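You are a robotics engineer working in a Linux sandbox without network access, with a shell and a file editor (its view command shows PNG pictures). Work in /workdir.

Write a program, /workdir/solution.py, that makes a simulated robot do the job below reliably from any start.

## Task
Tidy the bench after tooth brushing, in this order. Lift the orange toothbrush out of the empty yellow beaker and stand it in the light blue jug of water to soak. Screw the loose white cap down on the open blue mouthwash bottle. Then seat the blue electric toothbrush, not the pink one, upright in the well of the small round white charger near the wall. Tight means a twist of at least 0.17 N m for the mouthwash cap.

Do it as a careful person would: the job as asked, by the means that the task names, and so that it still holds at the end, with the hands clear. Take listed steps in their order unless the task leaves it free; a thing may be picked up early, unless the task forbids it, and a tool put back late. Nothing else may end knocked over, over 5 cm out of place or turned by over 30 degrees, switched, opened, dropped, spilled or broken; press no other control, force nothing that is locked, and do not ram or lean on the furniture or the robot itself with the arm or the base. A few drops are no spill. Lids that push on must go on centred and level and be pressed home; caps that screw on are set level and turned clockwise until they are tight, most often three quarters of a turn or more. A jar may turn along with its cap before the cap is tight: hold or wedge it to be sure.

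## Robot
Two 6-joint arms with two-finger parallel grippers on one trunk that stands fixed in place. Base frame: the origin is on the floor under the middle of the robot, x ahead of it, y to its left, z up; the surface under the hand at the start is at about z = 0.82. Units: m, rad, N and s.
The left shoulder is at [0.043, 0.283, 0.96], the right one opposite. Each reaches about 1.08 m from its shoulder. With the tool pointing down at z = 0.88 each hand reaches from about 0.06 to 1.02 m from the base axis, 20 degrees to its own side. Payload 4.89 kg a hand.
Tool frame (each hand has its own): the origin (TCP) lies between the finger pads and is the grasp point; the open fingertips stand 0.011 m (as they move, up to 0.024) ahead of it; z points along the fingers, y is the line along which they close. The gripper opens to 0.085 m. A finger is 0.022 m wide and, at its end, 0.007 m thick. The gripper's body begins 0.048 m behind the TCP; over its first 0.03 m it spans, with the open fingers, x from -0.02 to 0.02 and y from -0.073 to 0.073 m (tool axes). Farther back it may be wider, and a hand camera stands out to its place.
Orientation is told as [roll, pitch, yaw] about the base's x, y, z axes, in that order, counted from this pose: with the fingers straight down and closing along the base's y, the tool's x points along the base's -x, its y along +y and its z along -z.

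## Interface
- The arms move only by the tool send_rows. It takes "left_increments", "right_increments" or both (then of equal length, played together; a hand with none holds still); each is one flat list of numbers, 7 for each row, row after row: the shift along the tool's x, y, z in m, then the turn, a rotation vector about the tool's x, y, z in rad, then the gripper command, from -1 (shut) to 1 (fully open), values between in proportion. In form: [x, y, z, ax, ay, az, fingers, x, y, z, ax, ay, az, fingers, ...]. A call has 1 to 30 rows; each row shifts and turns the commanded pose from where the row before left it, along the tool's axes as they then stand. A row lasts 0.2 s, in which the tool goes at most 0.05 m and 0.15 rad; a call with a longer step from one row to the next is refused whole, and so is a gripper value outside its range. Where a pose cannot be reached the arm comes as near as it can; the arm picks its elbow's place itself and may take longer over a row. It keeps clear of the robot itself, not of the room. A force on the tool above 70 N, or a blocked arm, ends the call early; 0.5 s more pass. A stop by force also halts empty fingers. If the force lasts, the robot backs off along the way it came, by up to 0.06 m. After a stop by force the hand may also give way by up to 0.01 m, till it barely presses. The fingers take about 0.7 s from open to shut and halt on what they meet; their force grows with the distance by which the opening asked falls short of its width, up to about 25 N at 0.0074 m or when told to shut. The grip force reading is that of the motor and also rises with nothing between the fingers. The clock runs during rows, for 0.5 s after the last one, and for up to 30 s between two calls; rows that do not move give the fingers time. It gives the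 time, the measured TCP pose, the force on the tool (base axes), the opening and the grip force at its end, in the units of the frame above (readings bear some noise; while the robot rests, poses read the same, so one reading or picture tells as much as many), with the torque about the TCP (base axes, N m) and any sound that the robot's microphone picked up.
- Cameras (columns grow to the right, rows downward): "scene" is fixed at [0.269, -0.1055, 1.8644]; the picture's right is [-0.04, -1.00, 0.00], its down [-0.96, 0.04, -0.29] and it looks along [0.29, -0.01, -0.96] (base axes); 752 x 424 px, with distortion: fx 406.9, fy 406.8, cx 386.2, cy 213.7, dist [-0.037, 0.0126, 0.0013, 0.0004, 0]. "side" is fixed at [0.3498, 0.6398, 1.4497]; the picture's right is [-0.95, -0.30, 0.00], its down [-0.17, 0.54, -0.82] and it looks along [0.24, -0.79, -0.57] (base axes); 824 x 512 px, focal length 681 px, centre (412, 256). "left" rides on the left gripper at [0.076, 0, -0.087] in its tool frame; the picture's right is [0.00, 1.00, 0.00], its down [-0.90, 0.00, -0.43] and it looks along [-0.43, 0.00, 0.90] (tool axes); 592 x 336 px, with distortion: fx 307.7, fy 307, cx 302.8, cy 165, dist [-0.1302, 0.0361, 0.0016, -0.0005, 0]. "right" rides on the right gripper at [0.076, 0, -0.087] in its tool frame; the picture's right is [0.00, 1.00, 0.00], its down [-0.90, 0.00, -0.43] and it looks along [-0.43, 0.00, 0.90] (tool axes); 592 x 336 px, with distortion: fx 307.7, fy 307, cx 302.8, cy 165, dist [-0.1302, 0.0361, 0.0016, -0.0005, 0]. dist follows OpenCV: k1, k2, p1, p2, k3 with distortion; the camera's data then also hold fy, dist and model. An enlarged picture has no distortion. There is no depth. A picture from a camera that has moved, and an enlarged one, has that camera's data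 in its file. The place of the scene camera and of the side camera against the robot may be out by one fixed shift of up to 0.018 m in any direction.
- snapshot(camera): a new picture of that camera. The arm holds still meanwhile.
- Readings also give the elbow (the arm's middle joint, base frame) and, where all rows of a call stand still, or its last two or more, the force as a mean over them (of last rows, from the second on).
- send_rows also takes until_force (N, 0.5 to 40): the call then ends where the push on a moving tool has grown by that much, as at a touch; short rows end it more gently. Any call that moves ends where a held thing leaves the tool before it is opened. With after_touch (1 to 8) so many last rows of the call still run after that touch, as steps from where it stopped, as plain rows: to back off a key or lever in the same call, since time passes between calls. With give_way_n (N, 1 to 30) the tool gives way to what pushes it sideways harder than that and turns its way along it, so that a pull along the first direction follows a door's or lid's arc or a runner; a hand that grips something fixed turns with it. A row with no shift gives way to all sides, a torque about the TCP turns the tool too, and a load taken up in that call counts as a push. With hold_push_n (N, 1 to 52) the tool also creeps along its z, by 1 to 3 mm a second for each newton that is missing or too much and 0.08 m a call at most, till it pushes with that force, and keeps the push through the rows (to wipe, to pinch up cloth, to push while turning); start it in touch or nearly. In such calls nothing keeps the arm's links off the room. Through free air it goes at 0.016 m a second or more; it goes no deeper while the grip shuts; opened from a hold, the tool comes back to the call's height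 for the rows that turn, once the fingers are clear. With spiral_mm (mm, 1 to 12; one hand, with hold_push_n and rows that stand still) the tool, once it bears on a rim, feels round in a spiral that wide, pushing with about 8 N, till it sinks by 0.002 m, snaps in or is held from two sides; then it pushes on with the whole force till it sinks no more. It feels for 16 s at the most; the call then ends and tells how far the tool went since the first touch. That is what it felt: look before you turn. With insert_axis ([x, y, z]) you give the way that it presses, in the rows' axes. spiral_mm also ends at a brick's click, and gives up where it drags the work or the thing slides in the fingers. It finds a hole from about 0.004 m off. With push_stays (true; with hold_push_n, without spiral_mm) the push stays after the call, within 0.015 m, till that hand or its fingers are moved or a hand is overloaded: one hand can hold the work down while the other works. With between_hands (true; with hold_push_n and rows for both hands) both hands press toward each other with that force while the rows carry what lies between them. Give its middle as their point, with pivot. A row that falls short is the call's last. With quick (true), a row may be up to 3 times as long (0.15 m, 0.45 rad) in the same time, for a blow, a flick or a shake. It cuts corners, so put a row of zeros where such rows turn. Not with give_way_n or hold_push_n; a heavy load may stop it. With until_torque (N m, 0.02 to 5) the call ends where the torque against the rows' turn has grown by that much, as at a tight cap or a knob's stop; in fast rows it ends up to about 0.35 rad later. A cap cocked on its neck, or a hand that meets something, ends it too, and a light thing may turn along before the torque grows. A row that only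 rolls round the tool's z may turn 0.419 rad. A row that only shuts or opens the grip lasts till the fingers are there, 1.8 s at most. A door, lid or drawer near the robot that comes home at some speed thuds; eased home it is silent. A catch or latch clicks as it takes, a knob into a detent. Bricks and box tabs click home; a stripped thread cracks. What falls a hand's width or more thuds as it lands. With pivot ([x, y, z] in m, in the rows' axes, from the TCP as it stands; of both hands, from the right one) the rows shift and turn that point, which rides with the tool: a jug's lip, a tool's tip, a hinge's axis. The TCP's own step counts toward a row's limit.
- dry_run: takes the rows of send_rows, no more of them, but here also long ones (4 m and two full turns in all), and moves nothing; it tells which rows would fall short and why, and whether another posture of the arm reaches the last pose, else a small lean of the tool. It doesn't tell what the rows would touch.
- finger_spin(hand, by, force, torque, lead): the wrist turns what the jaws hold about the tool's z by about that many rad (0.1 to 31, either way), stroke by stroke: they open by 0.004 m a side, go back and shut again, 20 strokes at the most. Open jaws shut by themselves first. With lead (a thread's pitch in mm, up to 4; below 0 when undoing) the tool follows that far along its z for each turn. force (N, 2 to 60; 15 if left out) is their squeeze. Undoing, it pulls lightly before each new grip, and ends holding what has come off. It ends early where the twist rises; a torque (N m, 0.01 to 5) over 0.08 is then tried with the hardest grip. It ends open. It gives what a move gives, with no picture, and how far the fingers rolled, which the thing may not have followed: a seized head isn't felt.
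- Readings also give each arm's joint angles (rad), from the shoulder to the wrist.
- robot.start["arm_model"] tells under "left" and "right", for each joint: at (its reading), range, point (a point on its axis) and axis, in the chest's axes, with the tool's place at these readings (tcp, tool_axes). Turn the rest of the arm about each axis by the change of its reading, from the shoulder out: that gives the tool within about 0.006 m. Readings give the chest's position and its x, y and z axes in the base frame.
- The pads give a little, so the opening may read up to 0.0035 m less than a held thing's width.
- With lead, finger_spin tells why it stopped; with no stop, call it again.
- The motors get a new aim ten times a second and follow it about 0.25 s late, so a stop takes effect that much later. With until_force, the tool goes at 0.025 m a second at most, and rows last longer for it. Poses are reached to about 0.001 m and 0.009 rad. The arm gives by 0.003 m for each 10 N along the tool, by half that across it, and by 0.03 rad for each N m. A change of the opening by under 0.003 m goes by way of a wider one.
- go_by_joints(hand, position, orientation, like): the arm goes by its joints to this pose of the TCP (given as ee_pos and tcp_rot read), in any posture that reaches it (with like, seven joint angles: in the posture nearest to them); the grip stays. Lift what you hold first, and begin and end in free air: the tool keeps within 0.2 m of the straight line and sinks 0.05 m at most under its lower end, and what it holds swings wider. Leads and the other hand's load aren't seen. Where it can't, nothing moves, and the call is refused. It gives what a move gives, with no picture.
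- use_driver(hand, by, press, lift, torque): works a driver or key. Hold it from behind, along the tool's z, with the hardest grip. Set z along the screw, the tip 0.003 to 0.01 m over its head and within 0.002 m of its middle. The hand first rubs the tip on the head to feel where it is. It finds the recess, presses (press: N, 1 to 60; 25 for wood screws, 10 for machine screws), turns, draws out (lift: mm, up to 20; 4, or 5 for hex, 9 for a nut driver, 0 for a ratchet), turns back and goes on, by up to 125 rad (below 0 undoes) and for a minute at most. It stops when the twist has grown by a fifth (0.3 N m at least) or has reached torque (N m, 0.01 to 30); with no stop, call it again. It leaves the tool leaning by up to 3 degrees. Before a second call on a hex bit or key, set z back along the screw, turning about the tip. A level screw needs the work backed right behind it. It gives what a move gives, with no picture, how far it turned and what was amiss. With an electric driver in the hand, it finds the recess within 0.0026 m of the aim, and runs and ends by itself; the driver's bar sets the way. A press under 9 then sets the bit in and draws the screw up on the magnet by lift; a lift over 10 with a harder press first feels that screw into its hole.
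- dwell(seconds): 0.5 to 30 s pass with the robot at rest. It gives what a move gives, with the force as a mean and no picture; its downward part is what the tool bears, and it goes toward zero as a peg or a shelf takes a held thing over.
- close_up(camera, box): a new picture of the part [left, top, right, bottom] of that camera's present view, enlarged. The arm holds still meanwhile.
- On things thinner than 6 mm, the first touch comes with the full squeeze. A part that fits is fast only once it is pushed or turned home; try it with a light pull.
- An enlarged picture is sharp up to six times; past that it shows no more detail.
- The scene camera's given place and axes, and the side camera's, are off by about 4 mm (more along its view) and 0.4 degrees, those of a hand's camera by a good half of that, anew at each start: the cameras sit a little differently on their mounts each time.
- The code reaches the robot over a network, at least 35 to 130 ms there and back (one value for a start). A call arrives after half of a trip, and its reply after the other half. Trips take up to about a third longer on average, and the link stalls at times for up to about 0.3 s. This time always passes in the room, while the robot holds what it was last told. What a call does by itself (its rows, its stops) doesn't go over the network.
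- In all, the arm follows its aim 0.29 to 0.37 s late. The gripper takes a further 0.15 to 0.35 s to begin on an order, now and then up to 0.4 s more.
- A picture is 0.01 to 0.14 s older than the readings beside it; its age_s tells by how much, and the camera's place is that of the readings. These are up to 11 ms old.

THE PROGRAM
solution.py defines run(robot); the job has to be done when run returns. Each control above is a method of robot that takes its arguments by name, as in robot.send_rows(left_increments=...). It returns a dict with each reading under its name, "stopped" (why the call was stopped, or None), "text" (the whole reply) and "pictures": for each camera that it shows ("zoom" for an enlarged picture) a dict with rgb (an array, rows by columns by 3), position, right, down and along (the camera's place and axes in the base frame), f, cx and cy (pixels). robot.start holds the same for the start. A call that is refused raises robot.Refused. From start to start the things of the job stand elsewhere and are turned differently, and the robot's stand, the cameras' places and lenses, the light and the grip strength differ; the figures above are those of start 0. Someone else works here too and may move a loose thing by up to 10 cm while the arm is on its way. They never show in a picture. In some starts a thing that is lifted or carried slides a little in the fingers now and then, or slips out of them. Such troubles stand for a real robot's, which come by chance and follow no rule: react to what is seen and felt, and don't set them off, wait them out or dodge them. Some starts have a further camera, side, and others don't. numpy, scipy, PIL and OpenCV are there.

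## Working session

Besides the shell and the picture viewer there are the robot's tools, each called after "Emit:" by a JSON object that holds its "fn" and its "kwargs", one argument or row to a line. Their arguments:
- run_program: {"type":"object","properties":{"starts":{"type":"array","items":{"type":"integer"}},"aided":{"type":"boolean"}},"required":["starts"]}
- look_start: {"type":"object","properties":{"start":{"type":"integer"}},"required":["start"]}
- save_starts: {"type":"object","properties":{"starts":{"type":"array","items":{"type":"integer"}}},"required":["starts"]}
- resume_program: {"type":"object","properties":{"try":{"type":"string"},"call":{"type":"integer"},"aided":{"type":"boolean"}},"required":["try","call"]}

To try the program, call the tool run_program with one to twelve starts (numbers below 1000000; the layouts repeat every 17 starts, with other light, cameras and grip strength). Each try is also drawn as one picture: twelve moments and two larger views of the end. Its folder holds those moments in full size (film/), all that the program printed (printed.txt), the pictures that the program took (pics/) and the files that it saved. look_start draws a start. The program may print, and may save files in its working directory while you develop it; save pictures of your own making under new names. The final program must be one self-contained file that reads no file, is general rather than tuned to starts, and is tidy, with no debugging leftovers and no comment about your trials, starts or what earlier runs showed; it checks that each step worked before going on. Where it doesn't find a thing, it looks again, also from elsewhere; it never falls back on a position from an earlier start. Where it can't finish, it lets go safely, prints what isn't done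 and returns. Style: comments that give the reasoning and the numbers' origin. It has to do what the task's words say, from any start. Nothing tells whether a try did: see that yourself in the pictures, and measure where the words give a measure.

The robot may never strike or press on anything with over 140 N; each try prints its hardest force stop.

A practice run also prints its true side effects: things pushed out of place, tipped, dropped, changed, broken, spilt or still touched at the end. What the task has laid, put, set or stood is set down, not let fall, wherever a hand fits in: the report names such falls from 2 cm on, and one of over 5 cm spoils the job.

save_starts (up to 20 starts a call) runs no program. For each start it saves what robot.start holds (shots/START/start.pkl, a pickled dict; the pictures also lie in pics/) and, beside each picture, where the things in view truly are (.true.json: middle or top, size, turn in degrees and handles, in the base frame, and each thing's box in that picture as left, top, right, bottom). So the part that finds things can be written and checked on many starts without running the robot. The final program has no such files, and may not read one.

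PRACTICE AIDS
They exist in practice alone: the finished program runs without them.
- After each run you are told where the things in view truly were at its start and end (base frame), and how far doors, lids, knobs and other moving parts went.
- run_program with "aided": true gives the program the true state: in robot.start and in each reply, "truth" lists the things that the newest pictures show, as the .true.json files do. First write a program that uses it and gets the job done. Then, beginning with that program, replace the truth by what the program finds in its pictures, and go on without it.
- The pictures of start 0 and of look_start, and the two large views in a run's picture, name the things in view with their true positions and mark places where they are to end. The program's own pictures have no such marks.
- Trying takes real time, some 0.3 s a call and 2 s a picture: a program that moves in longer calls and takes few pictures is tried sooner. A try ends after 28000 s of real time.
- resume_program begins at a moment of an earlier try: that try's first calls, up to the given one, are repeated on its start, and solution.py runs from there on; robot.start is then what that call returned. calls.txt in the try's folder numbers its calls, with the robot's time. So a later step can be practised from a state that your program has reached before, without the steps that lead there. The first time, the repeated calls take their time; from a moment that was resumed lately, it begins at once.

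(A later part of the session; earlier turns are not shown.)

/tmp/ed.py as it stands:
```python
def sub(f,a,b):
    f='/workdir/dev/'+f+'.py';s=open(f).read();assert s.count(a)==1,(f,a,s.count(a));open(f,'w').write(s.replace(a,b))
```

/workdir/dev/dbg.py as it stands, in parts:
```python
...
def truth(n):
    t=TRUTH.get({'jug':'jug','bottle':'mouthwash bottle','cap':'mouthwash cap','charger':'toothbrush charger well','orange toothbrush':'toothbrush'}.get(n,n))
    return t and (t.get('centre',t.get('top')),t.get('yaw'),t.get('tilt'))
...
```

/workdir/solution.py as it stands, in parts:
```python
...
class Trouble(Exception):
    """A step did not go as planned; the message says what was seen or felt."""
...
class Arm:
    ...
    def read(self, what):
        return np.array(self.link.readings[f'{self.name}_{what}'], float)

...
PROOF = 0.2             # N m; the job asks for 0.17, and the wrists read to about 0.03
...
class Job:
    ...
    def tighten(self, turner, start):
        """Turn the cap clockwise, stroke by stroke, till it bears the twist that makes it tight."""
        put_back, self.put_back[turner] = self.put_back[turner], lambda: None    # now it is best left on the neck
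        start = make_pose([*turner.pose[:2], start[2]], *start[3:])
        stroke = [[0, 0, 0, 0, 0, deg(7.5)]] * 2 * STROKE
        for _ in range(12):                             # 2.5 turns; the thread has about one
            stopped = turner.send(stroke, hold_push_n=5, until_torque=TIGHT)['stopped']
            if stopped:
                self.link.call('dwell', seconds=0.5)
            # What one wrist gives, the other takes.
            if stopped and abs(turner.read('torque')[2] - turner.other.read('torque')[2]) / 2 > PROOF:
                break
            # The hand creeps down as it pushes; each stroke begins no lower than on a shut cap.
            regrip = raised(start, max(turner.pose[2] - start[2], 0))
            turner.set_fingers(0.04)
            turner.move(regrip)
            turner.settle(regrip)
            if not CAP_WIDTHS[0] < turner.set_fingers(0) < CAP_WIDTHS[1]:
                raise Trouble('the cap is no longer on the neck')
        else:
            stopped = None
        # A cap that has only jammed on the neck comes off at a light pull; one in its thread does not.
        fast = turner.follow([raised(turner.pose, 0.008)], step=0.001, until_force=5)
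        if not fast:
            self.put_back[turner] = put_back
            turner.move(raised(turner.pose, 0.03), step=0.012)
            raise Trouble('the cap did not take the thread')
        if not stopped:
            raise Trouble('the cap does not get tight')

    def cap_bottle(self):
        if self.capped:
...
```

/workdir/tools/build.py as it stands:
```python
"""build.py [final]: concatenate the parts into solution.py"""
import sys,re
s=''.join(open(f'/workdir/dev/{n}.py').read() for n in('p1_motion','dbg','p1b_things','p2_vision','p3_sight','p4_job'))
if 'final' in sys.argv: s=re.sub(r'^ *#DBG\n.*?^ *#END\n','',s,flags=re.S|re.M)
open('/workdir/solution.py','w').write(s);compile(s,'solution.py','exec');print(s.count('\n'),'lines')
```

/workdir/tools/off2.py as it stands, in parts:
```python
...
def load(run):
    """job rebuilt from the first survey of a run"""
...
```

View /workdir/out/two.png

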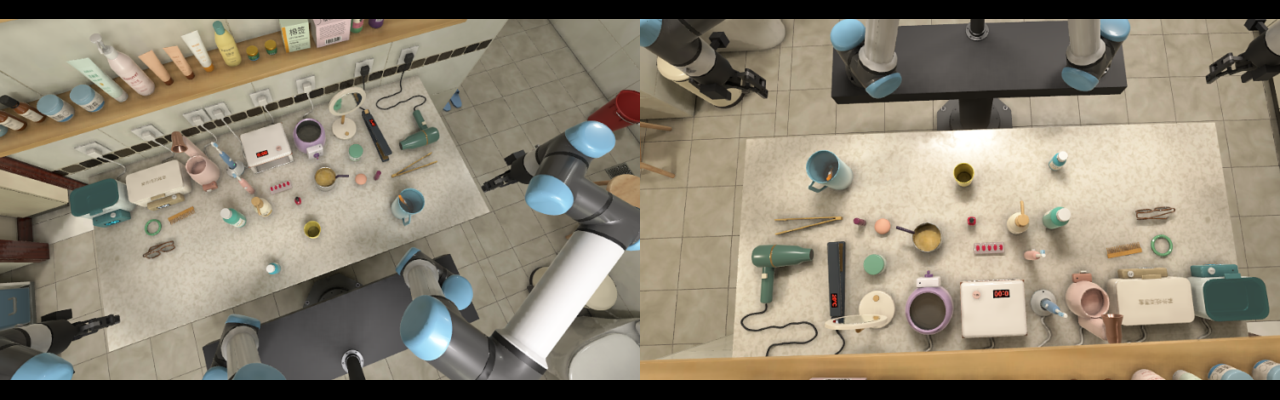

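```bash
cd /workdir && python3 - <<'E'
exec(open('/tmp/ed.py').read())
sub('p4_job','''            if stopped and abs(turner.read('torque')[2] - turner.other.read('torque')[2]) / 2 > PROOF:
''','''            twist = abs(turner.read('torque')[2] - turner.other.read('torque')[2]) / 2
            if stopped and twist > PROOF:
''')
sub('p4_job','''            raise Trouble('the cap does not get tight')
''','''            raise Trouble('the cap does not get tight')
        print(f'The cap is tight: it bore a twist of {twist:.2f} N m.')
''')
import glob,json,pickle
for f in glob.glob('shots/6/pics/*.true.json')+glob.glob('shots/23/pics/*.true.json'):
    d=json.load(open(f)); d=d if isinstance(d,list) else d.get('things',d)
    print(f,[t for t in d if 'charger' in t.get('name','')])
for f in sorted(glob.glob('runs/*_start6/log.pkl')+glob.glob('runs/*_start23/log.pkl')+glob.glob('runs/*_start40/log.pkl')):
    L=pickle.load(open(f,'rb')); w=[(e['t'],e['truth']['toothbrush charger well']) for e in L if 'toothbrush charger well' in e.get('truth',{})]
    if w: print(f,[(t,x.get('top'),x.get('tilt')) for t,x in (w[0],w[-1])])
E
python3 tools/build.py final && python3 /tmp/unused.py && cp solution.py dev/final_v2.py
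```

```text
shots/6/pics/000_side.true.json [{'name': 'toothbrush charger well', 'top': [0.976, 0.135, 0.837], 'size': [0.035, 0.035], 'yaw': 34.0}]
shots/6/pics/000_scene.true.json [{'name': 'toothbrush charger well', 'top': [0.976, 0.135, 0.837], 'size': [0.035, 0.035], 'yaw': 34.0}]
shots/6/pics/000_right.true.json [{'name': 'toothbrush charger well', 'top': [0.976, 0.135, 0.837], 'size': [0.035, 0.035], 'yaw': 34.0}]
shots/6/pics/000_left.true.json [{'name': 'toothbrush charger well', 'top': [0.976, 0.135, 0.837], 'size': [0.035, 0.035], 'yaw': 34.0}]
runs/011_start6/log.pkl [(6.0, [0.976, 0.135, 0.837], None), (72.6, [0.976, 0.135, 0.837], None)]
runs/020_start23/log.pkl [(18.6, [0.976, 0.134, 0.837], None), (1084.0, [0.977, 0.133, 0.838], None)]
1903 lines
undefined set()
```

Emit:
{"fn": "run_program", "kwargs": {
  "starts": [112,113,114,115,116,202,203,204,205,206,210,211]
}}

```text
start 112: the program ran to its end; ended at 569 s after 381 calls; force stops 0; side effects: none; picture: runs/027_start112/film.png
truly, at the start (base frame, m): toothbrush middle [0.45, -0.072, 0.918], turned -90.0 degrees; mouthwash bottle middle [0.35, 0.037, 0.874], turned 12.0 degrees; electric toothbrush middle [0.72, 0.2, 0.941], turned -90.0 degrees; toothbrush charger well top [0.812, 0.176, 0.834], turned -119.0 degrees; mouthwash cap middle [0.605, 0.22, 0.982], turned -90.0 degrees; toothbrush key middle [0.703, 0.2, 0.92], slid to -0.0 (shut 0.0, open 0.003); mouthwash bottle middle [0.605, 0.22, 0.904], turned -90.0 degrees; nail polish cap middle [0.6, -0.05, 0.858], turned -90.0 degrees; beaker middle [0.45, -0.07, 0.865], turned -90.0 degrees; UV start key middle [0.792, 0.455, 0.865], slid to -0.0 (shut 0.0, open 0.003); steamer nozzle middle [0.911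, 0.305, 1.056], turned to -0.0 degrees (shut 0.0, open 45.0); wax pot middle [0.64, -0.222, 0.864], turned -110.0 degrees; comb middle [0.715, 0.46, 0.822], turned -82.0 degrees; steamer switch middle [0.781, 0.31, 0.836], turned to -9.0 degrees (shut -9.0, open 9.0); toothbrush key middle [0.703, 0.135, 0.92], slid to -0.0 (shut 0.0, open 0.003); hand soap pump middle [0.604, 0.1, 0.975], slid to -0.0 (shut 0.0, open 0.012)
truly, at the end (base frame, m): toothbrush middle [0.414, -0.402, 0.909], turned -122.0 degrees; mouthwash bottle middle [0.35, 0.038, 0.874], turned 13.0 degrees; electric toothbrush middle [0.813, 0.177, 0.955], turned -58.0 degrees; toothbrush charger well top [0.812, 0.176, 0.834], turned -119.0 degrees; water jug middle [0.428, -0.408, 0.895], turned 3.0 degrees; towel tongs middle [0.572, -0.605, 0.828], turned -90.0 degrees; folded glasses middle [0.6, 0.57, 0.841], turned -85.0 degrees; lipstick cap middle [0.59, -0.42, 0.871], turned -90.0 degrees; sprung arm of the tongs middle [0.599, -0.62, 0.828], turned to 12.0 degrees (shut 0.0, open 12.0)
truly, parts that move: toothbrush key slides from 0 (shut) to 3 (open) mm: -0 at the start, -0 to -0 on the way, -0 at the end; UV start key slides from 0 (shut) to 3 (open) mm: -0 at the start, -0 to -0 on the way, -0 at the end; steamer nozzle turns from 0 (shut) to 45 (open) degrees: -0 at the start, -0 to -0 on the way, -0 at the end; steamer switch turns from -9 (shut) to 9 (open) degrees: -9 at the start, -9 to -9 on the way, -9 at the end; hand soap pump slides from 0 (shut) to 12 (open) mm: -0 at the start, -0 to -0 on the way, -0 at the end; wax warmer dial turns from 0 (shut) to 180 (open) degrees: 0 at the start, 0 to 0 on the way, 0 at the end; sprung arm of the tongs turns from 0 (shut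) to 12 (open) degrees: 12 at the start, 12 to 12 on the way, 12 at the end; sun cream flip lid turns from 0 (shut) to 150 (open) degrees: -0 at the start, -0 to -0 on the way, -0 at the end
The cap is tight: it bore a twist of 0.26 N m.
The bench is tidy.

start 113: the program ran to its end; ended at 523 s after 338 calls; force stops 0; side effects: none; picture: runs/027_start113/film.png
truly, at the start (base frame, m): toothbrush middle [0.45, -0.072, 0.918], turned -90.0 degrees; mouthwash bottle middle [0.602, 0.3, 0.874], turned -122.0 degrees; electric toothbrush middle [0.72, 0.2, 0.941], turned -90.0 degrees; toothbrush charger well top [0.875, 0.175, 0.834], turned -90.0 degrees; mouthwash cap middle [0.605, 0.22, 0.982], turned -90.0 degrees; UV start key middle [0.792, 0.455, 0.865], slid to -0.0 (shut 0.0, open 0.003); steamer nozzle middle [0.911, 0.305, 1.056], turned to -0.0 degrees (shut 0.0, open 45.0); toothbrush key middle [0.703, 0.2, 0.92], slid to -0.0 (shut 0.0, open 0.003); mouthwash bottle middle [0.605, 0.22, 0.904], turned -90.0 degrees; comb middle [0.715, 0.46, 0.822], turned -82.0 degrees; hand soap pump middle [0.604, 0.1, 0.975], slid to -0.0 (shut 0.0, open 0.012); beaker middle [0.45, -0.07, 0.865], turned -90.0 degrees; folded glasses middle [0.6, 0.57, 0.841], turned -85.0 degrees; UV steriliser lid middle [0.874, 0.505, 0.898], turned to -0.0 degrees (shut 0.0, open 100.0); steamer switch middle [0.781, 0.31, 0.836], turned to -9.0 degrees (shut -9.0, open 9.0); nail polish cap middle [0.6, -0.05, 0.858], turned -90.0 degrees
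truly, at the end (base frame, m): toothbrush middle [0.461, -0.28, 0.909], turned -137.0 degrees; mouthwash bottle middle [0.602, 0.3, 0.874], turned -121.0 degrees; electric toothbrush middle [0.876, 0.176, 0.955], turned -27.0 degrees; toothbrush charger well top [0.875, 0.175, 0.834], turned -90.0 degrees; towel tongs middle [0.572, -0.605, 0.828], turned -90.0 degrees; folded glasses middle [0.6, 0.57, 0.841], turned -85.0 degrees; lipstick cap middle [0.59, -0.42, 0.871], turned -90.0 degrees; sprung arm of the tongs middle [0.599, -0.62, 0.828], turned to 12.0 degrees (shut 0.0, open 12.0)
truly, parts that move: UV start key slides from 0 (shut) to 3 (open) mm: -0 at the start, -0 to -0 on the way, -0 at the end; steamer nozzle turns from 0 (shut) to 45 (open) degrees: -0 at the start, -0 to -0 on the way, -0 at the end; toothbrush key slides from 0 (shut) to 3 (open) mm: -0 at the start, -0 to -0 on the way, -0 at the end; hand soap pump slides from 0 (shut) to 12 (open) mm: -0 at the start, -0 to -0 on the way, -0 at the end; UV steriliser lid turns from 0 (shut) to 100 (open) degrees: -0 at the start, -0 to -0 on the way, -0 at the end; steamer switch turns from -9 (shut) to 9 (open) degrees: -9 at the start, -9 to -9 on the way, -9 at the end; sprung arm of the tongs turns from 0 (shut) to 12 (open) degrees: 12 at the start, 12 to 12 on the way, 12 at the end; sun cream flip lid turns from 0 (shut) to 150 (open) degrees: -0 at the start, -0 to -0 on the way, -0 at the end
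The cap is tight: it bore a twist of 0.28 N m.
The bench is tidy.

start 114: the program ran to its end; ended at 533 s after 354 calls; force stops 0; side effects: none; picture: runs/027_start114/film.png
truly, at the start (base frame, m): toothbrush middle [0.45, -0.022, 0.918], turned -90.0 degrees; mouthwash bottle middle [0.382, 0.408, 0.874], turned 112.0 degrees; electric toothbrush middle [0.72, 0.25, 0.941], turned -90.0 degrees; toothbrush charger well top [0.85, 0.223, 0.834], turned -98.0 degrees; nail polish cap middle [0.6, 0.0, 0.858], turned -90.0 degrees; water jug middle [0.491, -0.21, 0.895], turned -74.0 degrees; beaker middle [0.45, -0.02, 0.865], turned -90.0 degrees; mouthwash cap middle [0.605, 0.27, 0.982], turned -90.0 degrees; hand soap pump middle [0.604, 0.15, 0.975], slid to -0.0 (shut 0.0, open 0.012); nail polish bottle middle [0.6, 0.0, 0.837], turned -90.0 degrees; wax pot middle [0.64, -0.172, 0.864], turned -110.0 degrees; folded glasses middle [0.6, 0.62, 0.841], turned -85.0 degrees; gel nail tip middle [0.69, 0.017, 0.849], turned -90.0 degrees; gel nail tip middle [0.69, 0.036, 0.849], turned -90.0 degrees; gel nail tip middle [0.69, 0.055, 0.849], turned -90.0 degrees; mouthwash bottle middle [0.605, 0.27, 0.904], turned -90.0 degrees
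truly, at the end (base frame, m): toothbrush middle [0.493, -0.191, 0.908], turned -128.0 degrees; mouthwash bottle middle [0.383, 0.406, 0.874], turned 110.0 degrees; electric toothbrush middle [0.85, 0.225, 0.955], turned -37.0 degrees; toothbrush charger well top [0.85, 0.223, 0.834], turned -98.0 degrees; mouthwash cap middle [0.383, 0.406, 0.923], turned 8.0 degrees; towel tongs middle [0.572, -0.555, 0.828], turned -90.0 degrees
truly, parts that move: hand soap pump slides from 0 (shut) to 12 (open) mm: -0 at the start, -0 to -0 on the way, -0 at the end; wax warmer dial turns from 0 (shut) to 180 (open) degrees: 0 at the start, 0 to 0 on the way, 0 at the end; sprung arm of the tongs turns from 0 (shut) to 12 (open) degrees: 12 at the start, 12 to 12 on the way, 12 at the end; nail lamp key slides from 0 (shut) to 3 (open) mm: -0 at the start, -0 to -0 on the way, -0 at the end; sun cream flip lid turns from 0 (shut) to 150 (open) degrees: -0 at the start, -0 to -0 on the way, -0 at the end; hand cream flip lid turns from 0 (shut) to 150 (open) degrees: -0 at the start, -0 to -0 on the way, -0 at the end; makeup mirror head turns from 0 (shut) to 35 (open) degrees: -0 at the start, -0 to -0 on the way, -0 at the end; straightener arm turns from -9 (shut) to 0 (open) degrees: -9 at the start, -9 to -9 on the way, -9 at the end
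The cap is tight: it bore a twist of 0.27 N m.
The bench is tidy.

start 115: the program ran to its end; ended at 926 s after 765 calls; force stops 0; side effects: none; picture: runs/027_start115/film.png
truly, at the start (base frame, m): toothbrush middle [0.45, -0.072, 0.918], turned -90.0 degrees; mouthwash bottle middle [0.528, 0.195, 0.874], turned 159.0 degrees; electric toothbrush middle [0.72, 0.2, 0.941], turned -90.0 degrees; toothbrush charger well top [0.819, 0.171, 0.834], turned -163.0 degrees; mouthwash cap middle [0.605, 0.22, 0.982], turned -90.0 degrees; nail polish cap middle [0.6, -0.05, 0.858], turned -90.0 degrees; wax pot middle [0.64, -0.222, 0.864], turned -110.0 degrees; nail polish bottle middle [0.6, -0.05, 0.837], turned -90.0 degrees; mouthwash bottle middle [0.605, 0.22, 0.904], turned -90.0 degrees; wax warmer dial middle [0.768, -0.195, 0.857], turned to 0.0 degrees (shut 0.0, open 180.0); hand soap pump middle [0.604, 0.1, 0.975], slid to -0.0 (shut 0.0, open 0.012); gel nail tip middle [0.69, -0.033, 0.849], turned -90.0 degrees; gel nail tip middle [0.69, -0.014, 0.849], turned -90.0 degrees; beaker middle [0.45, -0.07, 0.865], turned -90.0 degrees; nail lamp key middle [0.83, -0.045, 0.921], slid to -0.0 (shut 0.0, open 0.003); gel nail tip middle [0.69, 0.005, 0.849], turned -90.0 degrees
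truly, at the end (base frame, m): toothbrush middle [0.45, -0.072, 0.918], turned -90.0 degrees; mouthwash bottle middle [0.528, 0.195, 0.874], turned 159.0 degrees; electric toothbrush middle [0.818, 0.172, 0.955], turned -55.0 degrees; toothbrush charger well top [0.819, 0.171, 0.834], turned -163.0 degrees; water jug middle [0.393, -0.359, 0.895], turned -141.0 degrees; towel tongs middle [0.572, -0.605, 0.828], turned -90.0 degrees; folded glasses middle [0.6, 0.57, 0.841], turned -85.0 degrees; lipstick cap middle [0.59, -0.42, 0.871], turned -90.0 degrees; sprung arm of the tongs middle [0.598, -0.62, 0.828], turned to 12.0 degrees (shut 0.0, open 12.0)
truly, parts that move: wax warmer dial turns from 0 (shut) to 180 (open) degrees: 0 at the start, 0 to 0 on the way, 0 at the end; hand soap pump slides from 0 (shut) to 12 (open) mm: -0 at the start, -0 to -0 on the way, -0 at the end; nail lamp key slides from 0 (shut) to 3 (open) mm: -0 at the start, -0 to -0 on the way, -0 at the end; sprung arm of the tongs turns from 0 (shut) to 12 (open) degrees: 12 at the start, 12 to 12 on the way, 12 at the end; toothbrush key slides from 0 (shut) to 3 (open) mm: -0 at the start, -0 to -0 on the way, -0 at the end; sun cream flip lid turns from 0 (shut) to 150 (open) degrees: -0 at the start, -0 to -0 on the way, -0 at the end; hand cream flip lid turns from 0 (shut) to 150 (open) degrees: -0 at the start, -0 to -0 on the way, -0 at the end; makeup mirror head turns from 0 (shut) to 35 (open) degrees: -0 at the start, -0 to -0 on the way, -0 at the end
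Trouble in standing the orange toothbrush in the jug: there is no room to grip the orange toothbrush.
Trouble in standing the orange toothbrush in the jug: the orange toothbrush is not to be seen.
Trouble in standing the orange toothbrush in the jug: the orange toothbrush is not to be seen.
Trouble in standing the orange toothbrush in the jug: the orange toothbrush is not to be seen.
The cap is tight: it bore a twist of 0.28 N m.
Not done: standing the orange toothbrush in the jug.

start 116: the program ran to its end; ended at 560 s after 367 calls; force stops 0; side effects: none; picture: runs/027_start116/film.png
truly, at the start (base frame, m): toothbrush middle [0.5, -0.072, 0.918], turned -90.0 degrees; mouthwash bottle middle [0.363, 0.284, 0.874], turned -146.0 degrees; electric toothbrush middle [0.77, 0.2, 0.941], turned -90.0 degrees; toothbrush charger well top [0.925, 0.175, 0.834], turned -90.0 degrees; mouthwash cap middle [0.655, 0.22, 0.982], turned -90.0 degrees; mouthwash bottle middle [0.655, 0.22, 0.904], turned -90.0 degrees; toothbrush key middle [0.753, 0.2, 0.92], slid to -0.0 (shut 0.0, open 0.003); hand soap pump middle [0.654, 0.1, 0.975], slid to -0.0 (shut 0.0, open 0.012); beaker middle [0.5, -0.07, 0.865], turned -90.0 degrees; toothbrush key middle [0.753, 0.135, 0.92], slid to -0.0 (shut 0.0, open 0.003); comb middle [0.765, 0.46, 0.822], turned -82.0 degrees; UV start key middle [0.842, 0.455, 0.865], slid to -0.0 (shut 0.0, open 0.003); steamer nozzle middle [0.961, 0.305, 1.056], turned to -0.0 degrees (shut 0.0, open 45.0); folded glasses middle [0.65, 0.57, 0.841], turned -85.0 degrees; steamer switch middle [0.831, 0.31, 0.836], turned to -9.0 degrees (shut -9.0, open 9.0); water jug middle [0.443, -0.28, 0.895], turned 14.0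 degrees
truly, at the end (base frame, m): toothbrush middle [0.435, -0.283, 0.908], turned -148.0 degrees; mouthwash bottle middle [0.364, 0.283, 0.874], turned -146.0 degrees; electric toothbrush middle [0.925, 0.175, 0.955], turned -20.0 degrees; toothbrush charger well top [0.925, 0.175, 0.834], turned -90.0 degrees; mouthwash cap middle [0.364, 0.283, 0.923], turned 8.0 degrees
truly, parts that move: toothbrush key slides from 0 (shut) to 3 (open) mm: -0 at the start, -0 to -0 on the way, -0 at the end; hand soap pump slides from 0 (shut) to 12 (open) mm: -0 at the start, -0 to -0 on the way, -0 at the end; UV start key slides from 0 (shut) to 3 (open) mm: -0 at the start, -0 to -0 on the way, -0 at the end; steamer nozzle turns from 0 (shut) to 45 (open) degrees: -0 at the start, -0 to -0 on the way, -0 at the end; steamer switch turns from -9 (shut) to 9 (open) degrees: -9 at the start, -9 to -9 on the way, -9 at the end; sun cream flip lid turns from 0 (shut) to 150 (open) degrees: -0 at the start, -0 to -0 on the way, -0 at the end; hand cream flip lid turns from 0 (shut) to 150 (open) degrees: -0 at the start, -0 to -0 on the way, -0 at the end; baby oil flip cap turns from 0 (shut) to 150 (open) degrees: -0 at the start, -0 to -0 on the way, -0 at the end
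The cap is tight: it bore a twist of 0.29 N m.
The bench is tidy.

start 202: the program ran to its end; ended at 559 s after 358 calls; force stops 0; side effects: none; picture: runs/027_start202/film.png
truly, at the start (base frame, m): toothbrush middle [0.5, -0.072, 0.918], turned -90.0 degrees; mouthwash bottle middle [0.531, 0.423, 0.874], turned 110.0 degrees; electric toothbrush middle [0.77, 0.2, 0.941], turned -90.0 degrees; toothbrush charger well top [0.909, 0.179, 0.834], turned 124.0 degrees; mouthwash cap middle [0.655, 0.22, 0.982], turned -90.0 degrees; hand soap pump middle [0.654, 0.1, 0.975], slid to -0.0 (shut 0.0, open 0.012); mouthwash bottle middle [0.655, 0.22, 0.904], turned -90.0 degrees; beaker middle [0.5, -0.07, 0.865], turned -90.0 degrees; nail polish cap middle [0.65, -0.05, 0.858], turned -90.0 degrees; nail polish bottle middle [0.65, -0.05, 0.837], turned -90.0 degrees; toothbrush key middle [0.753, 0.2, 0.92], slid to -0.0 (shut 0.0, open 0.003); mouthwash cap middle [0.47, 0.08, 0.829], turned -90.0 degrees; hand soap bottle middle [0.665, 0.1, 0.886], turned -90.0 degrees; wax pot middle [0.69, -0.222, 0.864], turned -110.0 degrees; toothbrush key middle [0.753, 0.135, 0.92], slid to -0.0 (shut 0.0, open 0.003); gel nail tip middle [0.74, -0.033, 0.849], turned -90.0 degrees
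truly, at the end (base frame, m): toothbrush middle [0.456, -0.448, 0.908], turned -145.0 degrees; mouthwash bottle middle [0.53, 0.424, 0.874], turned 108.0 degrees; electric toothbrush middle [0.909, 0.179, 0.955], turned -24.0 degrees; toothbrush charger well top [0.909, 0.179, 0.834], turned 124.0 degrees; water jug middle [0.465, -0.457, 0.895], turned -19.0 degrees; mouthwash cap middle [0.53, 0.424, 0.923], turned 11.0 degrees
truly, parts that move: hand soap pump slides from 0 (shut) to 12 (open) mm: -0 at the start, -0 to -0 on the way, -0 at the end; toothbrush key slides from 0 (shut) to 3 (open) mm: -0 at the start, -0 to -0 on the way, -0 at the end; hand cream flip lid turns from 0 (shut) to 150 (open) degrees: -0 at the start, -0 to -0 on the way, -0 at the end; baby oil flip cap turns from 0 (shut) to 150 (open) degrees: -0 at the start, -0 to -0 on the way, -0 at the end; nail lamp key slides from 0 (shut) to 3 (open) mm: -0 at the start, -0 to -0 on the way, -0 at the end; makeup mirror head turns from 0 (shut) to 35 (open) degrees: -0 at the start, -0 to -0 on the way, -0 at the end; wax warmer dial turns from 0 (shut) to 180 (open) degrees: 0 at the start, 0 to 0 on the way, 0 at the end; straightener arm turns from -9 (shut) to 0 (open) degrees: -9 at the start, -9 to -9 on the way, -9 at the end
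The cap is tight: it bore a twist of 0.28 N m.
The bench is tidy.

start 203: the program ran to its end; ended at 547 s after 355 calls; force stops 0; side effects: none; picture: runs/027_start203/film.png
truly, at the start (base frame, m): toothbrush middle [0.5, -0.122, 0.918], turned -90.0 degrees; mouthwash bottle middle [0.603, 0.287, 0.874], turned 1.0 degrees; electric toothbrush middle [0.77, 0.15, 0.941], turned -90.0 degrees; toothbrush charger well top [0.866, 0.126, 0.834], turned -171.0 degrees; mouthwash cap middle [0.655, 0.17, 0.982], turned -90.0 degrees; beaker middle [0.5, -0.12, 0.865], turned -90.0 degrees; water jug middle [0.466, -0.394, 0.895], turned -56.0 degrees; nail polish cap middle [0.65, -0.1, 0.858], turned -90.0 degrees; wax pot middle [0.69, -0.272, 0.864], turned -110.0 degrees; nail polish bottle middle [0.65, -0.1, 0.837], turned -90.0 degrees; hand soap pump middle [0.654, 0.05, 0.975], slid to -0.0 (shut 0.0, open 0.012); mouthwash bottle middle [0.655, 0.17, 0.904], turned -90.0 degrees; makeup sponge middle [0.655, -0.4, 0.834]; lipstick cap middle [0.64, -0.47, 0.871], turned -90.0 degrees; gel nail tip middle [0.74, -0.083, 0.849], turned -90.0 degrees; lipstick middle [0.64, -0.47, 0.853], turned -90.0 degrees
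truly, at the end (base frame, m): toothbrush middle [0.462, -0.376, 0.909], turned -123.0 degrees; mouthwash bottle middle [0.604, 0.285, 0.874], turned 1.0 degrees; electric toothbrush middle [0.867, 0.126, 0.955], turned -59.0 degrees; toothbrush charger well top [0.866, 0.126, 0.834], turned -171.0 degrees; water jug middle [0.466, -0.394, 0.895], turned -56.0 degrees
truly, parts that move: hand soap pump slides from 0 (shut) to 12 (open) mm: -0 at the start, -0 to -0 on the way, -0 at the end; toothbrush key slides from 0 (shut) to 3 (open) mm: -0 at the start, -0 to -0 on the way, -0 at the end; hand cream flip lid turns from 0 (shut) to 150 (open) degrees: -0 at the start, -0 to -0 on the way, -0 at the end; sun cream flip lid turns from 0 (shut) to 150 (open) degrees: -0 at the start, -0 to -0 on the way, -0 at the end; baby oil flip cap turns from 0 (shut) to 150 (open) degrees: -0 at the start, -0 to -0 on the way, -0 at the end; nail lamp key slides from 0 (shut) to 3 (open) mm: -0 at the start, -0 to -0 on the way, -0 at the end; makeup mirror head turns from 0 (shut) to 35 (open) degrees: -0 at the start, -0 to -0 on the way, -0 at the end; straightener arm turns from -9 (shut) to 0 (open) degrees: -9 at the start, -9 to -9 on the way, -9 at the end
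The cap is tight: it bore a twist of 0.27 N m.
The bench is tidy.

start 204: the program ran to its end; ended at 539 s after 353 calls; force stops 0; side effects: none; picture: runs/027_start204/film.png
truly, at the start (base frame, m): toothbrush middle [0.45, -0.072, 0.918], turned -90.0 degrees; mouthwash bottle middle [0.536, 0.096, 0.874], turned -167.0 degrees; electric toothbrush middle [0.72, 0.2, 0.941], turned -90.0 degrees; toothbrush charger well top [0.823, 0.167, 0.834], turned -73.0 degrees; mouthwash cap middle [0.605, 0.22, 0.982], turned -90.0 degrees; wax pot middle [0.64, -0.222, 0.864], turned -110.0 degrees; wax warmer dial middle [0.768, -0.195, 0.857], turned to 0.0 degrees (shut 0.0, open 180.0); face cream lid middle [0.73, -0.37, 0.866], turned -90.0 degrees; makeup mirror head middle [0.878, -0.37, 1.03], turned to -0.0 degrees (shut 0.0, open 35.0); nail polish cap middle [0.6, -0.05, 0.858], turned -90.0 degrees; makeup sponge middle [0.605, -0.35, 0.834]; face cream jar middle [0.73, -0.37, 0.844], turned -90.0 degrees; lipstick cap middle [0.59, -0.42, 0.871], turned -90.0 degrees; nail lamp key middle [0.83, -0.045, 0.921], slid to -0.0 (shut 0.0, open 0.003); mouthwash bottle middle [0.605, 0.22, 0.904], turned -90.0 degrees; gel nail tip middle [0.69, -0.033, 0.849], turned -90.0 degrees
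truly, at the end (base frame, m): toothbrush middle [0.439, -0.408, 0.909], turned -124.0 degrees; jug top [0.433, -0.412, 0.824], turned -67.0 degrees; mouthwash bottle middle [0.536, 0.096, 0.874], turned -167.0 degrees; electric toothbrush middle [0.824, 0.166, 0.955], turned -54.0 degrees; toothbrush charger well top [0.823, 0.167, 0.834], turned -73.0 degrees; water jug middle [0.439, -0.427, 0.895], turned -67.0 degrees; towel tongs middle [0.572, -0.605, 0.828], turned -90.0 degrees; folded glasses middle [0.6, 0.57, 0.841], turned -85.0 degrees; lipstick cap middle [0.59, -0.42, 0.871], turned -90.0 degrees; sprung arm of the tongs middle [0.598, -0.62, 0.828], turned to 12.0 degrees (shut 0.0, open 12.0)
truly, parts that move: wax warmer dial turns from 0 (shut) to 180 (open) degrees: 0 at the start, 0 to 0 on the way, 0 at the end; makeup mirror head turns from 0 (shut) to 35 (open) degrees: -0 at the start, -0 to -0 on the way, -0 at the end; nail lamp key slides from 0 (shut) to 3 (open) mm: -0 at the start, -0 to -0 on the way, -0 at the end; sprung arm of the tongs turns from 0 (shut) to 12 (open) degrees: 12 at the start, 12 to 12 on the way, 12 at the end; hand soap pump slides from 0 (shut) to 12 (open) mm: -0 at the start, -0 to -0 on the way, -0 at the end; toothbrush key slides from 0 (shut) to 3 (open) mm: -0 at the start, -0 to -0 on the way, -0 at the end; sun cream flip lid turns from 0 (shut) to 150 (open) degrees: -0 at the start, -0 to -0 on the way, -0 at the end; hand cream flip lid turns from 0 (shut) to 150 (open) degrees: -0 at the start, -0 to -0 on the way, -0 at the end
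The cap is tight: it bore a twist of 0.29 N m.
The bench is tidy.

start 205: the program ran to its end; ended at 533 s after 351 calls; force stops 0; side effects: none; picture: runs/027_start205/film.png
truly, at the start (base frame, m): toothbrush middle [0.45, -0.122, 0.918], turned -90.0 degrees; mouthwash bottle middle [0.337, 0.166, 0.874], turned -31.0 degrees; electric toothbrush middle [0.72, 0.15, 0.941], turned -90.0 degrees; toothbrush charger well top [0.841, 0.112, 0.834], turned -84.0 degrees; mouthwash cap middle [0.605, 0.17, 0.982], turned -90.0 degrees; hand soap pump middle [0.604, 0.05, 0.975], slid to -0.0 (shut 0.0, open 0.012); mouthwash bottle middle [0.605, 0.17, 0.904], turned -90.0 degrees; toothbrush key middle [0.703, 0.15, 0.92], slid to -0.0 (shut 0.0, open 0.003); nail polish cap middle [0.6, -0.1, 0.858], turned -90.0 degrees; wax pot middle [0.64, -0.272, 0.864], turned -110.0 degrees; toothbrush key middle [0.703, 0.085, 0.92], slid to -0.0 (shut 0.0, open 0.003); hand soap bottle middle [0.615, 0.05, 0.886], turned -90.0 degrees; nail polish bottle middle [0.6, -0.1, 0.837], turned -90.0 degrees; wax warmer dial middle [0.768, -0.245, 0.857], turned to 0.0 degrees (shut 0.0, open 180.0); beaker middle [0.45, -0.12, 0.865], turned -90.0 degrees; gel nail tip middle [0.69, -0.083, 0.849], turned -90.0 degrees
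truly, at the end (base frame, m): toothbrush middle [0.351, -0.485, 0.908], turned 11.0 degrees; mouthwash bottle middle [0.337, 0.165, 0.874], turned -31.0 degrees; electric toothbrush middle [0.839, 0.112, 0.955], turned -47.0 degrees; toothbrush charger well top [0.841, 0.112, 0.834], turned -84.0 degrees; water jug middle [0.355, -0.471, 0.895], turned 101.0 degrees; lipstick cap middle [0.59, -0.47, 0.871], turned -90.0 degrees; towel tongs middle [0.572, -0.655, 0.828], turned -90.0 degrees; folded glasses middle [0.6, 0.52, 0.841], turned -85.0 degrees
truly, parts that move: hand soap pump slides from 0 (shut) to 12 (open) mm: -0 at the start, -0 to -0 on the way, -0 at the end; toothbrush key slides from 0 (shut) to 3 (open) mm: -0 at the start, -0 to -0 on the way, -0 at the end; wax warmer dial turns from 0 (shut) to 180 (open) degrees: 0 at the start, 0 to 0 on the way, 0 at the end; nail lamp key slides from 0 (shut) to 3 (open) mm: -0 at the start, -0 to -0 on the way, -0 at the end; sun cream flip lid turns from 0 (shut) to 150 (open) degrees: -0 at the start, -0 to -0 on the way, -0 at the end; hand cream flip lid turns from 0 (shut) to 150 (open) degrees: -0 at the start, -0 to -0 on the way, -0 at the end; hand cream flip lid turns from 0 (shut) to 150 (open) degrees: -0 at the start, -0 to -0 on the way, -0 at the end; hand cream flip lid turns from 0 (shut) to 150 (open) degrees: -0 at the start, -0 to -0 on the way, -0 at the end
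The cap is tight: it bore a twist of 0.28 N m.
The bench is tidy.

start 206: the program ran to its end; ended at 543 s after 355 calls; force stops 0; side effects: none; picture: runs/027_start206/film.png
truly, at the start (base frame, m): toothbrush middle [0.5, -0.022, 0.918], turned -90.0 degrees; mouthwash bottle middle [0.594, 0.359, 0.874], turned 55.0 degrees; electric toothbrush middle [0.77, 0.25, 0.941], turned -90.0 degrees; toothbrush charger well top [0.899, 0.222, 0.834], turned -71.0 degrees; mouthwash cap middle [0.655, 0.27, 0.982], turned -90.0 degrees; mouthwash bottle middle [0.655, 0.27, 0.904], turned -90.0 degrees; hand soap pump middle [0.654, 0.15, 0.975], slid to -0.0 (shut 0.0, open 0.012); water jug middle [0.382, -0.09, 0.895], turned 109.0 degrees; beaker middle [0.5, -0.02, 0.865], turned -90.0 degrees; nail polish cap middle [0.65, 0.0, 0.858], turned -90.0 degrees; hand soap bottle middle [0.665, 0.15, 0.886], turned -90.0 degrees; mouthwash cap middle [0.47, 0.13, 0.829], turned -90.0 degrees; toothbrush key middle [0.753, 0.185, 0.92], slid to -0.0 (shut 0.0, open 0.003); nail polish bottle middle [0.65, 0.0, 0.837], turned -90.0 degrees; folded glasses middle [0.65, 0.62, 0.841], turned -85.0 degrees; electric toothbrush middle [0.77, 0.185, 0.941], turned -90.0 degrees
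truly, at the end (base frame, m): toothbrush middle [0.394, -0.102, 0.909], turned -134.0 degrees; jug top [0.387, -0.105, 0.824], turned 109.0 degrees; mouthwash bottle middle [0.595, 0.359, 0.874], turned 57.0 degrees; electric toothbrush middle [0.899, 0.222, 0.955], turned -40.0 degrees; toothbrush charger well top [0.899, 0.222, 0.834], turned -71.0 degrees; mouthwash cap middle [0.595, 0.359, 0.923], turned 9.0 degrees
truly, parts that move: hand soap pump slides from 0 (shut) to 12 (open) mm: -0 at the start, -0 to -0 on the way, -0 at the end; toothbrush key slides from 0 (shut) to 3 (open) mm: -0 at the start, -0 to -0 on the way, -0 at the end; baby oil flip cap turns from 0 (shut) to 150 (open) degrees: -0 at the start, -0 to -0 on the way, -0 at the end; nail lamp key slides from 0 (shut) to 3 (open) mm: -0 at the start, -0 to -0 on the way, -0 at the end; makeup mirror head turns from 0 (shut) to 35 (open) degrees: -0 at the start, -0 to -0 on the way, -0 at the end; wax warmer dial turns from 0 (shut) to 180 (open) degrees: 0 at the start, 0 to 0 on the way, 0 at the end; straightener arm turns from -9 (shut) to 0 (open) degrees: -9 at the start, -9 to -9 on the way, -9 at the end; sprung arm of the tongs turns from 0 (shut) to 12 (open) degrees: 12 at the start, 12 to 12 on the way, 12 at the end
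The cap is tight: it bore a twist of 0.28 N m.
The bench is tidy.

start 210: the program ran to its end; ended at 745 s after 524 calls; force stops 0; side effects: none; picture: runs/027_start210/film.png
truly, at the start (base frame, m): toothbrush middle [0.45, -0.072, 0.918], turned -90.0 degrees; jug top [0.444, -0.49, 0.824], turned 30.0 degrees; mouthwash bottle middle [0.461, 0.37, 0.874], turned 112.0 degrees; electric toothbrush middle [0.72, 0.2, 0.941], turned -90.0 degrees; toothbrush charger well top [0.976, 0.135, 0.837], turned 34.0 degrees; mouthwash cap middle [0.605, 0.22, 0.982], turned -90.0 degrees; hand soap pump middle [0.604, 0.1, 0.975], slid to -0.0 (shut 0.0, open 0.012); beaker middle [0.45, -0.07, 0.865], turned -90.0 degrees; nail polish cap middle [0.6, -0.05, 0.858], turned -90.0 degrees; nail polish bottle middle [0.6, -0.05, 0.837], turned -90.0 degrees; mouthwash bottle middle [0.605, 0.22, 0.904], turned -90.0 degrees; mouthwash cap middle [0.42, 0.08, 0.829], turned -90.0 degrees; hand soap bottle middle [0.615, 0.1, 0.886], turned -90.0 degrees; wax pot middle [0.64, -0.222, 0.864], turned -110.0 degrees; gel nail tip middle [0.69, -0.033, 0.849], turned -90.0 degrees; gel nail tip middle [0.69, -0.014, 0.849], turned -90.0 degrees
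truly, at the end (base frame, m): toothbrush middle [0.453, -0.489, 0.909], turned -138.0 degrees; mouthwash bottle middle [0.46, 0.371, 0.874], turned 111.0 degrees; electric toothbrush middle [0.971, 0.121, 0.959], turned 28.0 degrees; toothbrush charger well top [0.977, 0.134, 0.838], turned 32.0 degrees; water jug middle [0.458, -0.482, 0.895], turned 30.0 degrees; mouthwash cap middle [0.46, 0.371, 0.923], turned 9.0 degrees; towel tongs middle [0.572, -0.605, 0.828], turned -90.0 degrees; folded glasses middle [0.6, 0.57, 0.841], turned -85.0 degrees; lipstick cap middle [0.59, -0.42, 0.871], turned -90.0 degrees; sprung arm of the tongs middle [0.599, -0.62, 0.828], turned to 12.0 degrees (shut 0.0, open 12.0)
truly, parts that move: hand soap pump slides from 0 (shut) to 12 (open) mm: -0 at the start, -0 to -0 on the way, -0 at the end; sprung arm of the tongs turns from 0 (shut) to 12 (open) degrees: 12 at the start, 12 to 12 on the way, 12 at the end; toothbrush key slides from 0 (shut) to 3 (open) mm: -0 at the start, -0 to -0 on the way, -0 at the end; sun cream flip lid turns from 0 (shut) to 150 (open) degrees: -0 at the start, -0 to -0 on the way, -0 at the end; hand cream flip lid turns from 0 (shut) to 150 (open) degrees: -0 at the start, -0 to -0 on the way, -0 at the end; nail lamp key slides from 0 (shut) to 3 (open) mm: -0 at the start, -0 to -0 on the way, -0 at the end; makeup mirror head turns from 0 (shut) to 35 (open) degrees: -0 at the start, -0 to -0 on the way, -0 at the end; wax warmer dial turns from 0 (shut) to 180 (open) degrees: 0 at the start, 0 to 0 on the way, 0 at the end
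The cap is tight: it bore a twist of 0.27 N m.
Trouble in seating the electric toothbrush in its charger: there is no clear way for the left arm.
The bench is tidy.

start 211: the program ran to its end; ended at 496 s after 334 calls; force stops 0; side effects: none; picture: runs/027_start211/film.png
truly, at the start (base frame, m): toothbrush middle [0.5, -0.072, 0.918], turned -90.0 degrees; mouthwash bottle middle [0.574, 0.277, 0.874], turned 30.0 degrees; electric toothbrush middle [0.77, 0.2, 0.941], turned -90.0 degrees; toothbrush charger well top [1.026, 0.136, 0.834], turned 101.0 degrees; mouthwash cap middle [0.655, 0.22, 0.982], turned -90.0 degrees; hand soap pump middle [0.654, 0.1, 0.975], slid to -0.0 (shut 0.0, open 0.012); beaker middle [0.5, -0.07, 0.865], turned -90.0 degrees; nail polish cap middle [0.65, -0.05, 0.858], turned -90.0 degrees; mouthwash bottle middle [0.655, 0.22, 0.904], turned -90.0 degrees; toothbrush key middle [0.753, 0.2, 0.92], slid to -0.0 (shut 0.0, open 0.003); nail polish bottle middle [0.65, -0.05, 0.837], turned -90.0 degrees; wax pot middle [0.69, -0.222, 0.864], turned -110.0 degrees; toothbrush key middle [0.753, 0.135, 0.92], slid to -0.0 (shut 0.0, open 0.003); gel nail tip middle [0.74, -0.033, 0.849], turned -90.0 degrees; hand soap bottle middle [0.665, 0.1, 0.886], turned -90.0 degrees; gel nail tip middle [0.74, -0.014, 0.849], turned -90.0 degrees
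truly, at the end (base frame, m): toothbrush middle [0.486, -0.454, 0.909], turned -146.0 degrees; mouthwash bottle middle [0.574, 0.276, 0.874], turned 29.0 degrees; electric toothbrush middle [1.025, 0.137, 0.955], turned 4.0 degrees; toothbrush charger well top [1.026, 0.136, 0.834], turned 101.0 degrees; water jug middle [0.468, -0.452, 0.895], turned 149.0 degrees
truly, parts that move: hand soap pump slides from 0 (shut) to 12 (open) mm: -0 at the start, -0 to -0 on the way, -0 at the end; toothbrush key slides from 0 (shut) to 3 (open) mm: -0 at the start, -0 to -0 on the way, -0 at the end; sun cream flip lid turns from 0 (shut) to 150 (open) degrees: -0 at the start, -0 to -0 on the way, -0 at the end; hand cream flip lid turns from 0 (shut) to 150 (open) degrees: -0 at the start, -0 to -0 on the way, -0 at the end; baby oil flip cap turns from 0 (shut) to 150 (open) degrees: -0 at the start, -0 to -0 on the way, -0 at the end; nail lamp key slides from 0 (shut) to 3 (open) mm: -0 at the start, -0 to -0 on the way, -0 at the end; makeup mirror head turns from 0 (shut) to 35 (open) degrees: -0 at the start, -0 to -0 on the way, -0 at the end; wax warmer dial turns from 0 (shut) to 180 (open) degrees: 0 at the start, 0 to 0 on the way, 0 at the end
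The cap is tight: it bore a twist of 0.29 N m.
The bench is tidy.
```

```bash
cd /workdir; ls runs/027_start115/pics/*.png | sed 's/.*\///' | sort -n | sed -n 30,64p | tr '\n' ' '; cat tools/mont.py | head -20; cat tools/off2.py
```

```text
100_left.png 103_left.png 106_left.png 109_left.png 113_left.png 116_left.png 121_left.png 127_zoom.png 131_zoom.png 134_zoom.png 140_right.png 146_right.png 153_right.png 156_right.png 166_right.png 169_right.png 172_right.png 175_right.png 178_right.png 181_right.png 185_right.png 189_right.png 192_right.png 195_right.png 199_right.png 202_right.png 205_right.png 208_right.png 211_right.png 216_right.png 222_left.png 225_left.png 228_left.png 231_left.png 235_left.png import sys,cv2,numpy as np
def mont(files,cols,out,w=None,labels=None):
    ims=[cv2.imread(f) if isinstance(f,str) else f for f in files]
    if w is None: w=ims[0].shape[1]
    ims=[cv2.resize(i,(w,int(i.shape[0]*w/i.shape[1])),interpolation=cv2.INTER_AREA if w<i.shape[1] else cv2.INTER_CUBIC) for i in ims]
    h=max(i.shape[0] for i in ims)
    rows=(len(ims)+cols-1)//cols
    M=np.zeros((rows*h,cols*w,3),np.uint8)
    for k,i in enumerate(ims):
        i=i.copy()
        l=labels[k] if labels else (files[k][-32:] if isinstance(files[k],str) else str(k))
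        cv2.putText(i,l,(3,14),0,0.45,(0,0,0),3);cv2.putText(i,l,(3,14),0,0.45,(0,255,255),1)
        M[k//cols*h:k//cols*h+i.shape[0],k%cols*w:k%cols*w+w]=i
    cv2.imwrite(out,M)
if __name__=='__main__':
    mont(sys.argv[4:],int(sys.argv[2]),sys.argv[1],int(sys.argv[3]))
import pickle,sys,time,re,os
os.environ.setdefault('OMP_NUM_THREADS','1')
src=''.join(open(f'/workdir/dev/{n}.py').read() for n in('p1_motion','dbg','p1b_things','p2_vision','p3_sight','p4_job'))
exec(compile(src,'dev','exec'))
def load(run):
    """job rebuilt from the first survey of a run"""
    log=pickle.load(open(f'/workdir/runs/{run}/log.pkl','rb'))
    n=int(run.split('start')[1])%17
    class Rb:
        start=pickle.load(open(f'/workdir/shots/{n}/start.pkl','rb'));Refused=KeyError
    job=Job(Rb);job.link.readings=dict(Rb.start)
    for a in job.arms:
        e=[e for e in log if e.get('arm')==a.name][-1];a.mount,a.tint=e['mount'],e['tint']
    return job,log
def view_of(job,e):
    return View(e['picture'],job.arms[e['arm']=='right'],e['balls'])
def put(job,arm,pose,width=.085):
    r=job.link.readings;r[f'{arm.name}_ee_pos']=pose[:3];r[f'{arm.name}_width']=width
    r[f'{arm.name}_tcp_rot']=Rotation.from_matrix(tool_axes(pose)@FINGERS_DOWN).as_euler('xyz')
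```

Emit:
{"fn": "run_program", "kwargs": {
  "starts": [115],
  "aided": true
}}

```text
start 115: the program ran to its end; ended at 879 s after 748 calls; force stops 0; side effects: none; picture: runs/028_start115/film.png
truly, at the start (base frame, m): toothbrush middle [0.45, -0.072, 0.918], turned -90.0 degrees; mouthwash bottle middle [0.528, 0.195, 0.874], turned 159.0 degrees; electric toothbrush middle [0.72, 0.2, 0.941], turned -90.0 degrees; toothbrush charger well top [0.819, 0.171, 0.834], turned -163.0 degrees; mouthwash cap middle [0.605, 0.22, 0.982], turned -90.0 degrees; nail polish cap middle [0.6, -0.05, 0.858], turned -90.0 degrees; wax pot middle [0.64, -0.222, 0.864], turned -110.0 degrees; nail polish bottle middle [0.6, -0.05, 0.837], turned -90.0 degrees; mouthwash bottle middle [0.605, 0.22, 0.904], turned -90.0 degrees; wax warmer dial middle [0.768, -0.195, 0.857], turned to 0.0 degrees (shut 0.0, open 180.0); hand soap pump middle [0.604, 0.1, 0.975], slid to -0.0 (shut 0.0, open 0.012); gel nail tip middle [0.69, -0.033, 0.849], turned -90.0 degrees; gel nail tip middle [0.69, -0.014, 0.849], turned -90.0 degrees; beaker middle [0.45, -0.07, 0.865], turned -90.0 degrees; nail lamp key middle [0.83, -0.045, 0.921], slid to -0.0 (shut 0.0, open 0.003); gel nail tip middle [0.69, 0.005, 0.849], turned -90.0 degrees
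truly, at the end (base frame, m): toothbrush middle [0.45, -0.072, 0.918], turned -90.0 degrees; mouthwash bottle middle [0.527, 0.195, 0.874], turned 159.0 degrees; electric toothbrush middle [0.821, 0.174, 0.955], turned -56.0 degrees; toothbrush charger well top [0.819, 0.172, 0.834], turned -162.0 degrees; water jug middle [0.393, -0.359, 0.895], turned -141.0 degrees; towel tongs middle [0.572, -0.605, 0.828], turned -90.0 degrees; folded glasses middle [0.6, 0.57, 0.841], turned -85.0 degrees; lipstick cap middle [0.59, -0.42, 0.871], turned -90.0 degrees; sprung arm of the tongs middle [0.598, -0.62, 0.828], turned to 12.0 degrees (shut 0.0, open 12.0)
truly, parts that move: wax warmer dial turns from 0 (shut) to 180 (open) degrees: 0 at the start, 0 to 0 on the way, 0 at the end; hand soap pump slides from 0 (shut) to 12 (open) mm: -0 at the start, -0 to -0 on the way, -0 at the end; nail lamp key slides from 0 (shut) to 3 (open) mm: -0 at the start, -0 to -0 on the way, -0 at the end; sprung arm of the tongs turns from 0 (shut) to 12 (open) degrees: 12 at the start, 12 to 12 on the way, 12 at the end; toothbrush key slides from 0 (shut) to 3 (open) mm: -0 at the start, -0 to -0 on the way, -0 at the end; sun cream flip lid turns from 0 (shut) to 150 (open) degrees: -0 at the start, -0 to -0 on the way, -0 at the end; hand cream flip lid turns from 0 (shut) to 150 (open) degrees: -0 at the start, -0 to -0 on the way, -0 at the end; makeup mirror head turns from 0 (shut) to 35 (open) degrees: -0 at the start, -0 to -0 on the way, -0 at the end
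Trouble in standing the orange toothbrush in the jug: the orange toothbrush is not to be seen.
Trouble in standing the orange toothbrush in the jug: the orange toothbrush is not to be seen.
Trouble in standing the orange toothbrush in the jug: the orange toothbrush is not to be seen.
Trouble in standing the orange toothbrush in the jug: the orange toothbrush is not to be seen.
The cap is tight: it bore a twist of 0.30 N m.
Not done: standing the orange toothbrush in the jug.
```

```bash
cd /workdir && d=runs/027_start115/pics && python3 tools/mont.py out/m.png 3 420 $d/140_right.png $d/146_right.png $d/153_right.png $d/156_right.png $d/178_right.png $d/181_right.png $d/121_left.png $d/116_left.png $d/134_zoom.png
```

```text
(no output)
```

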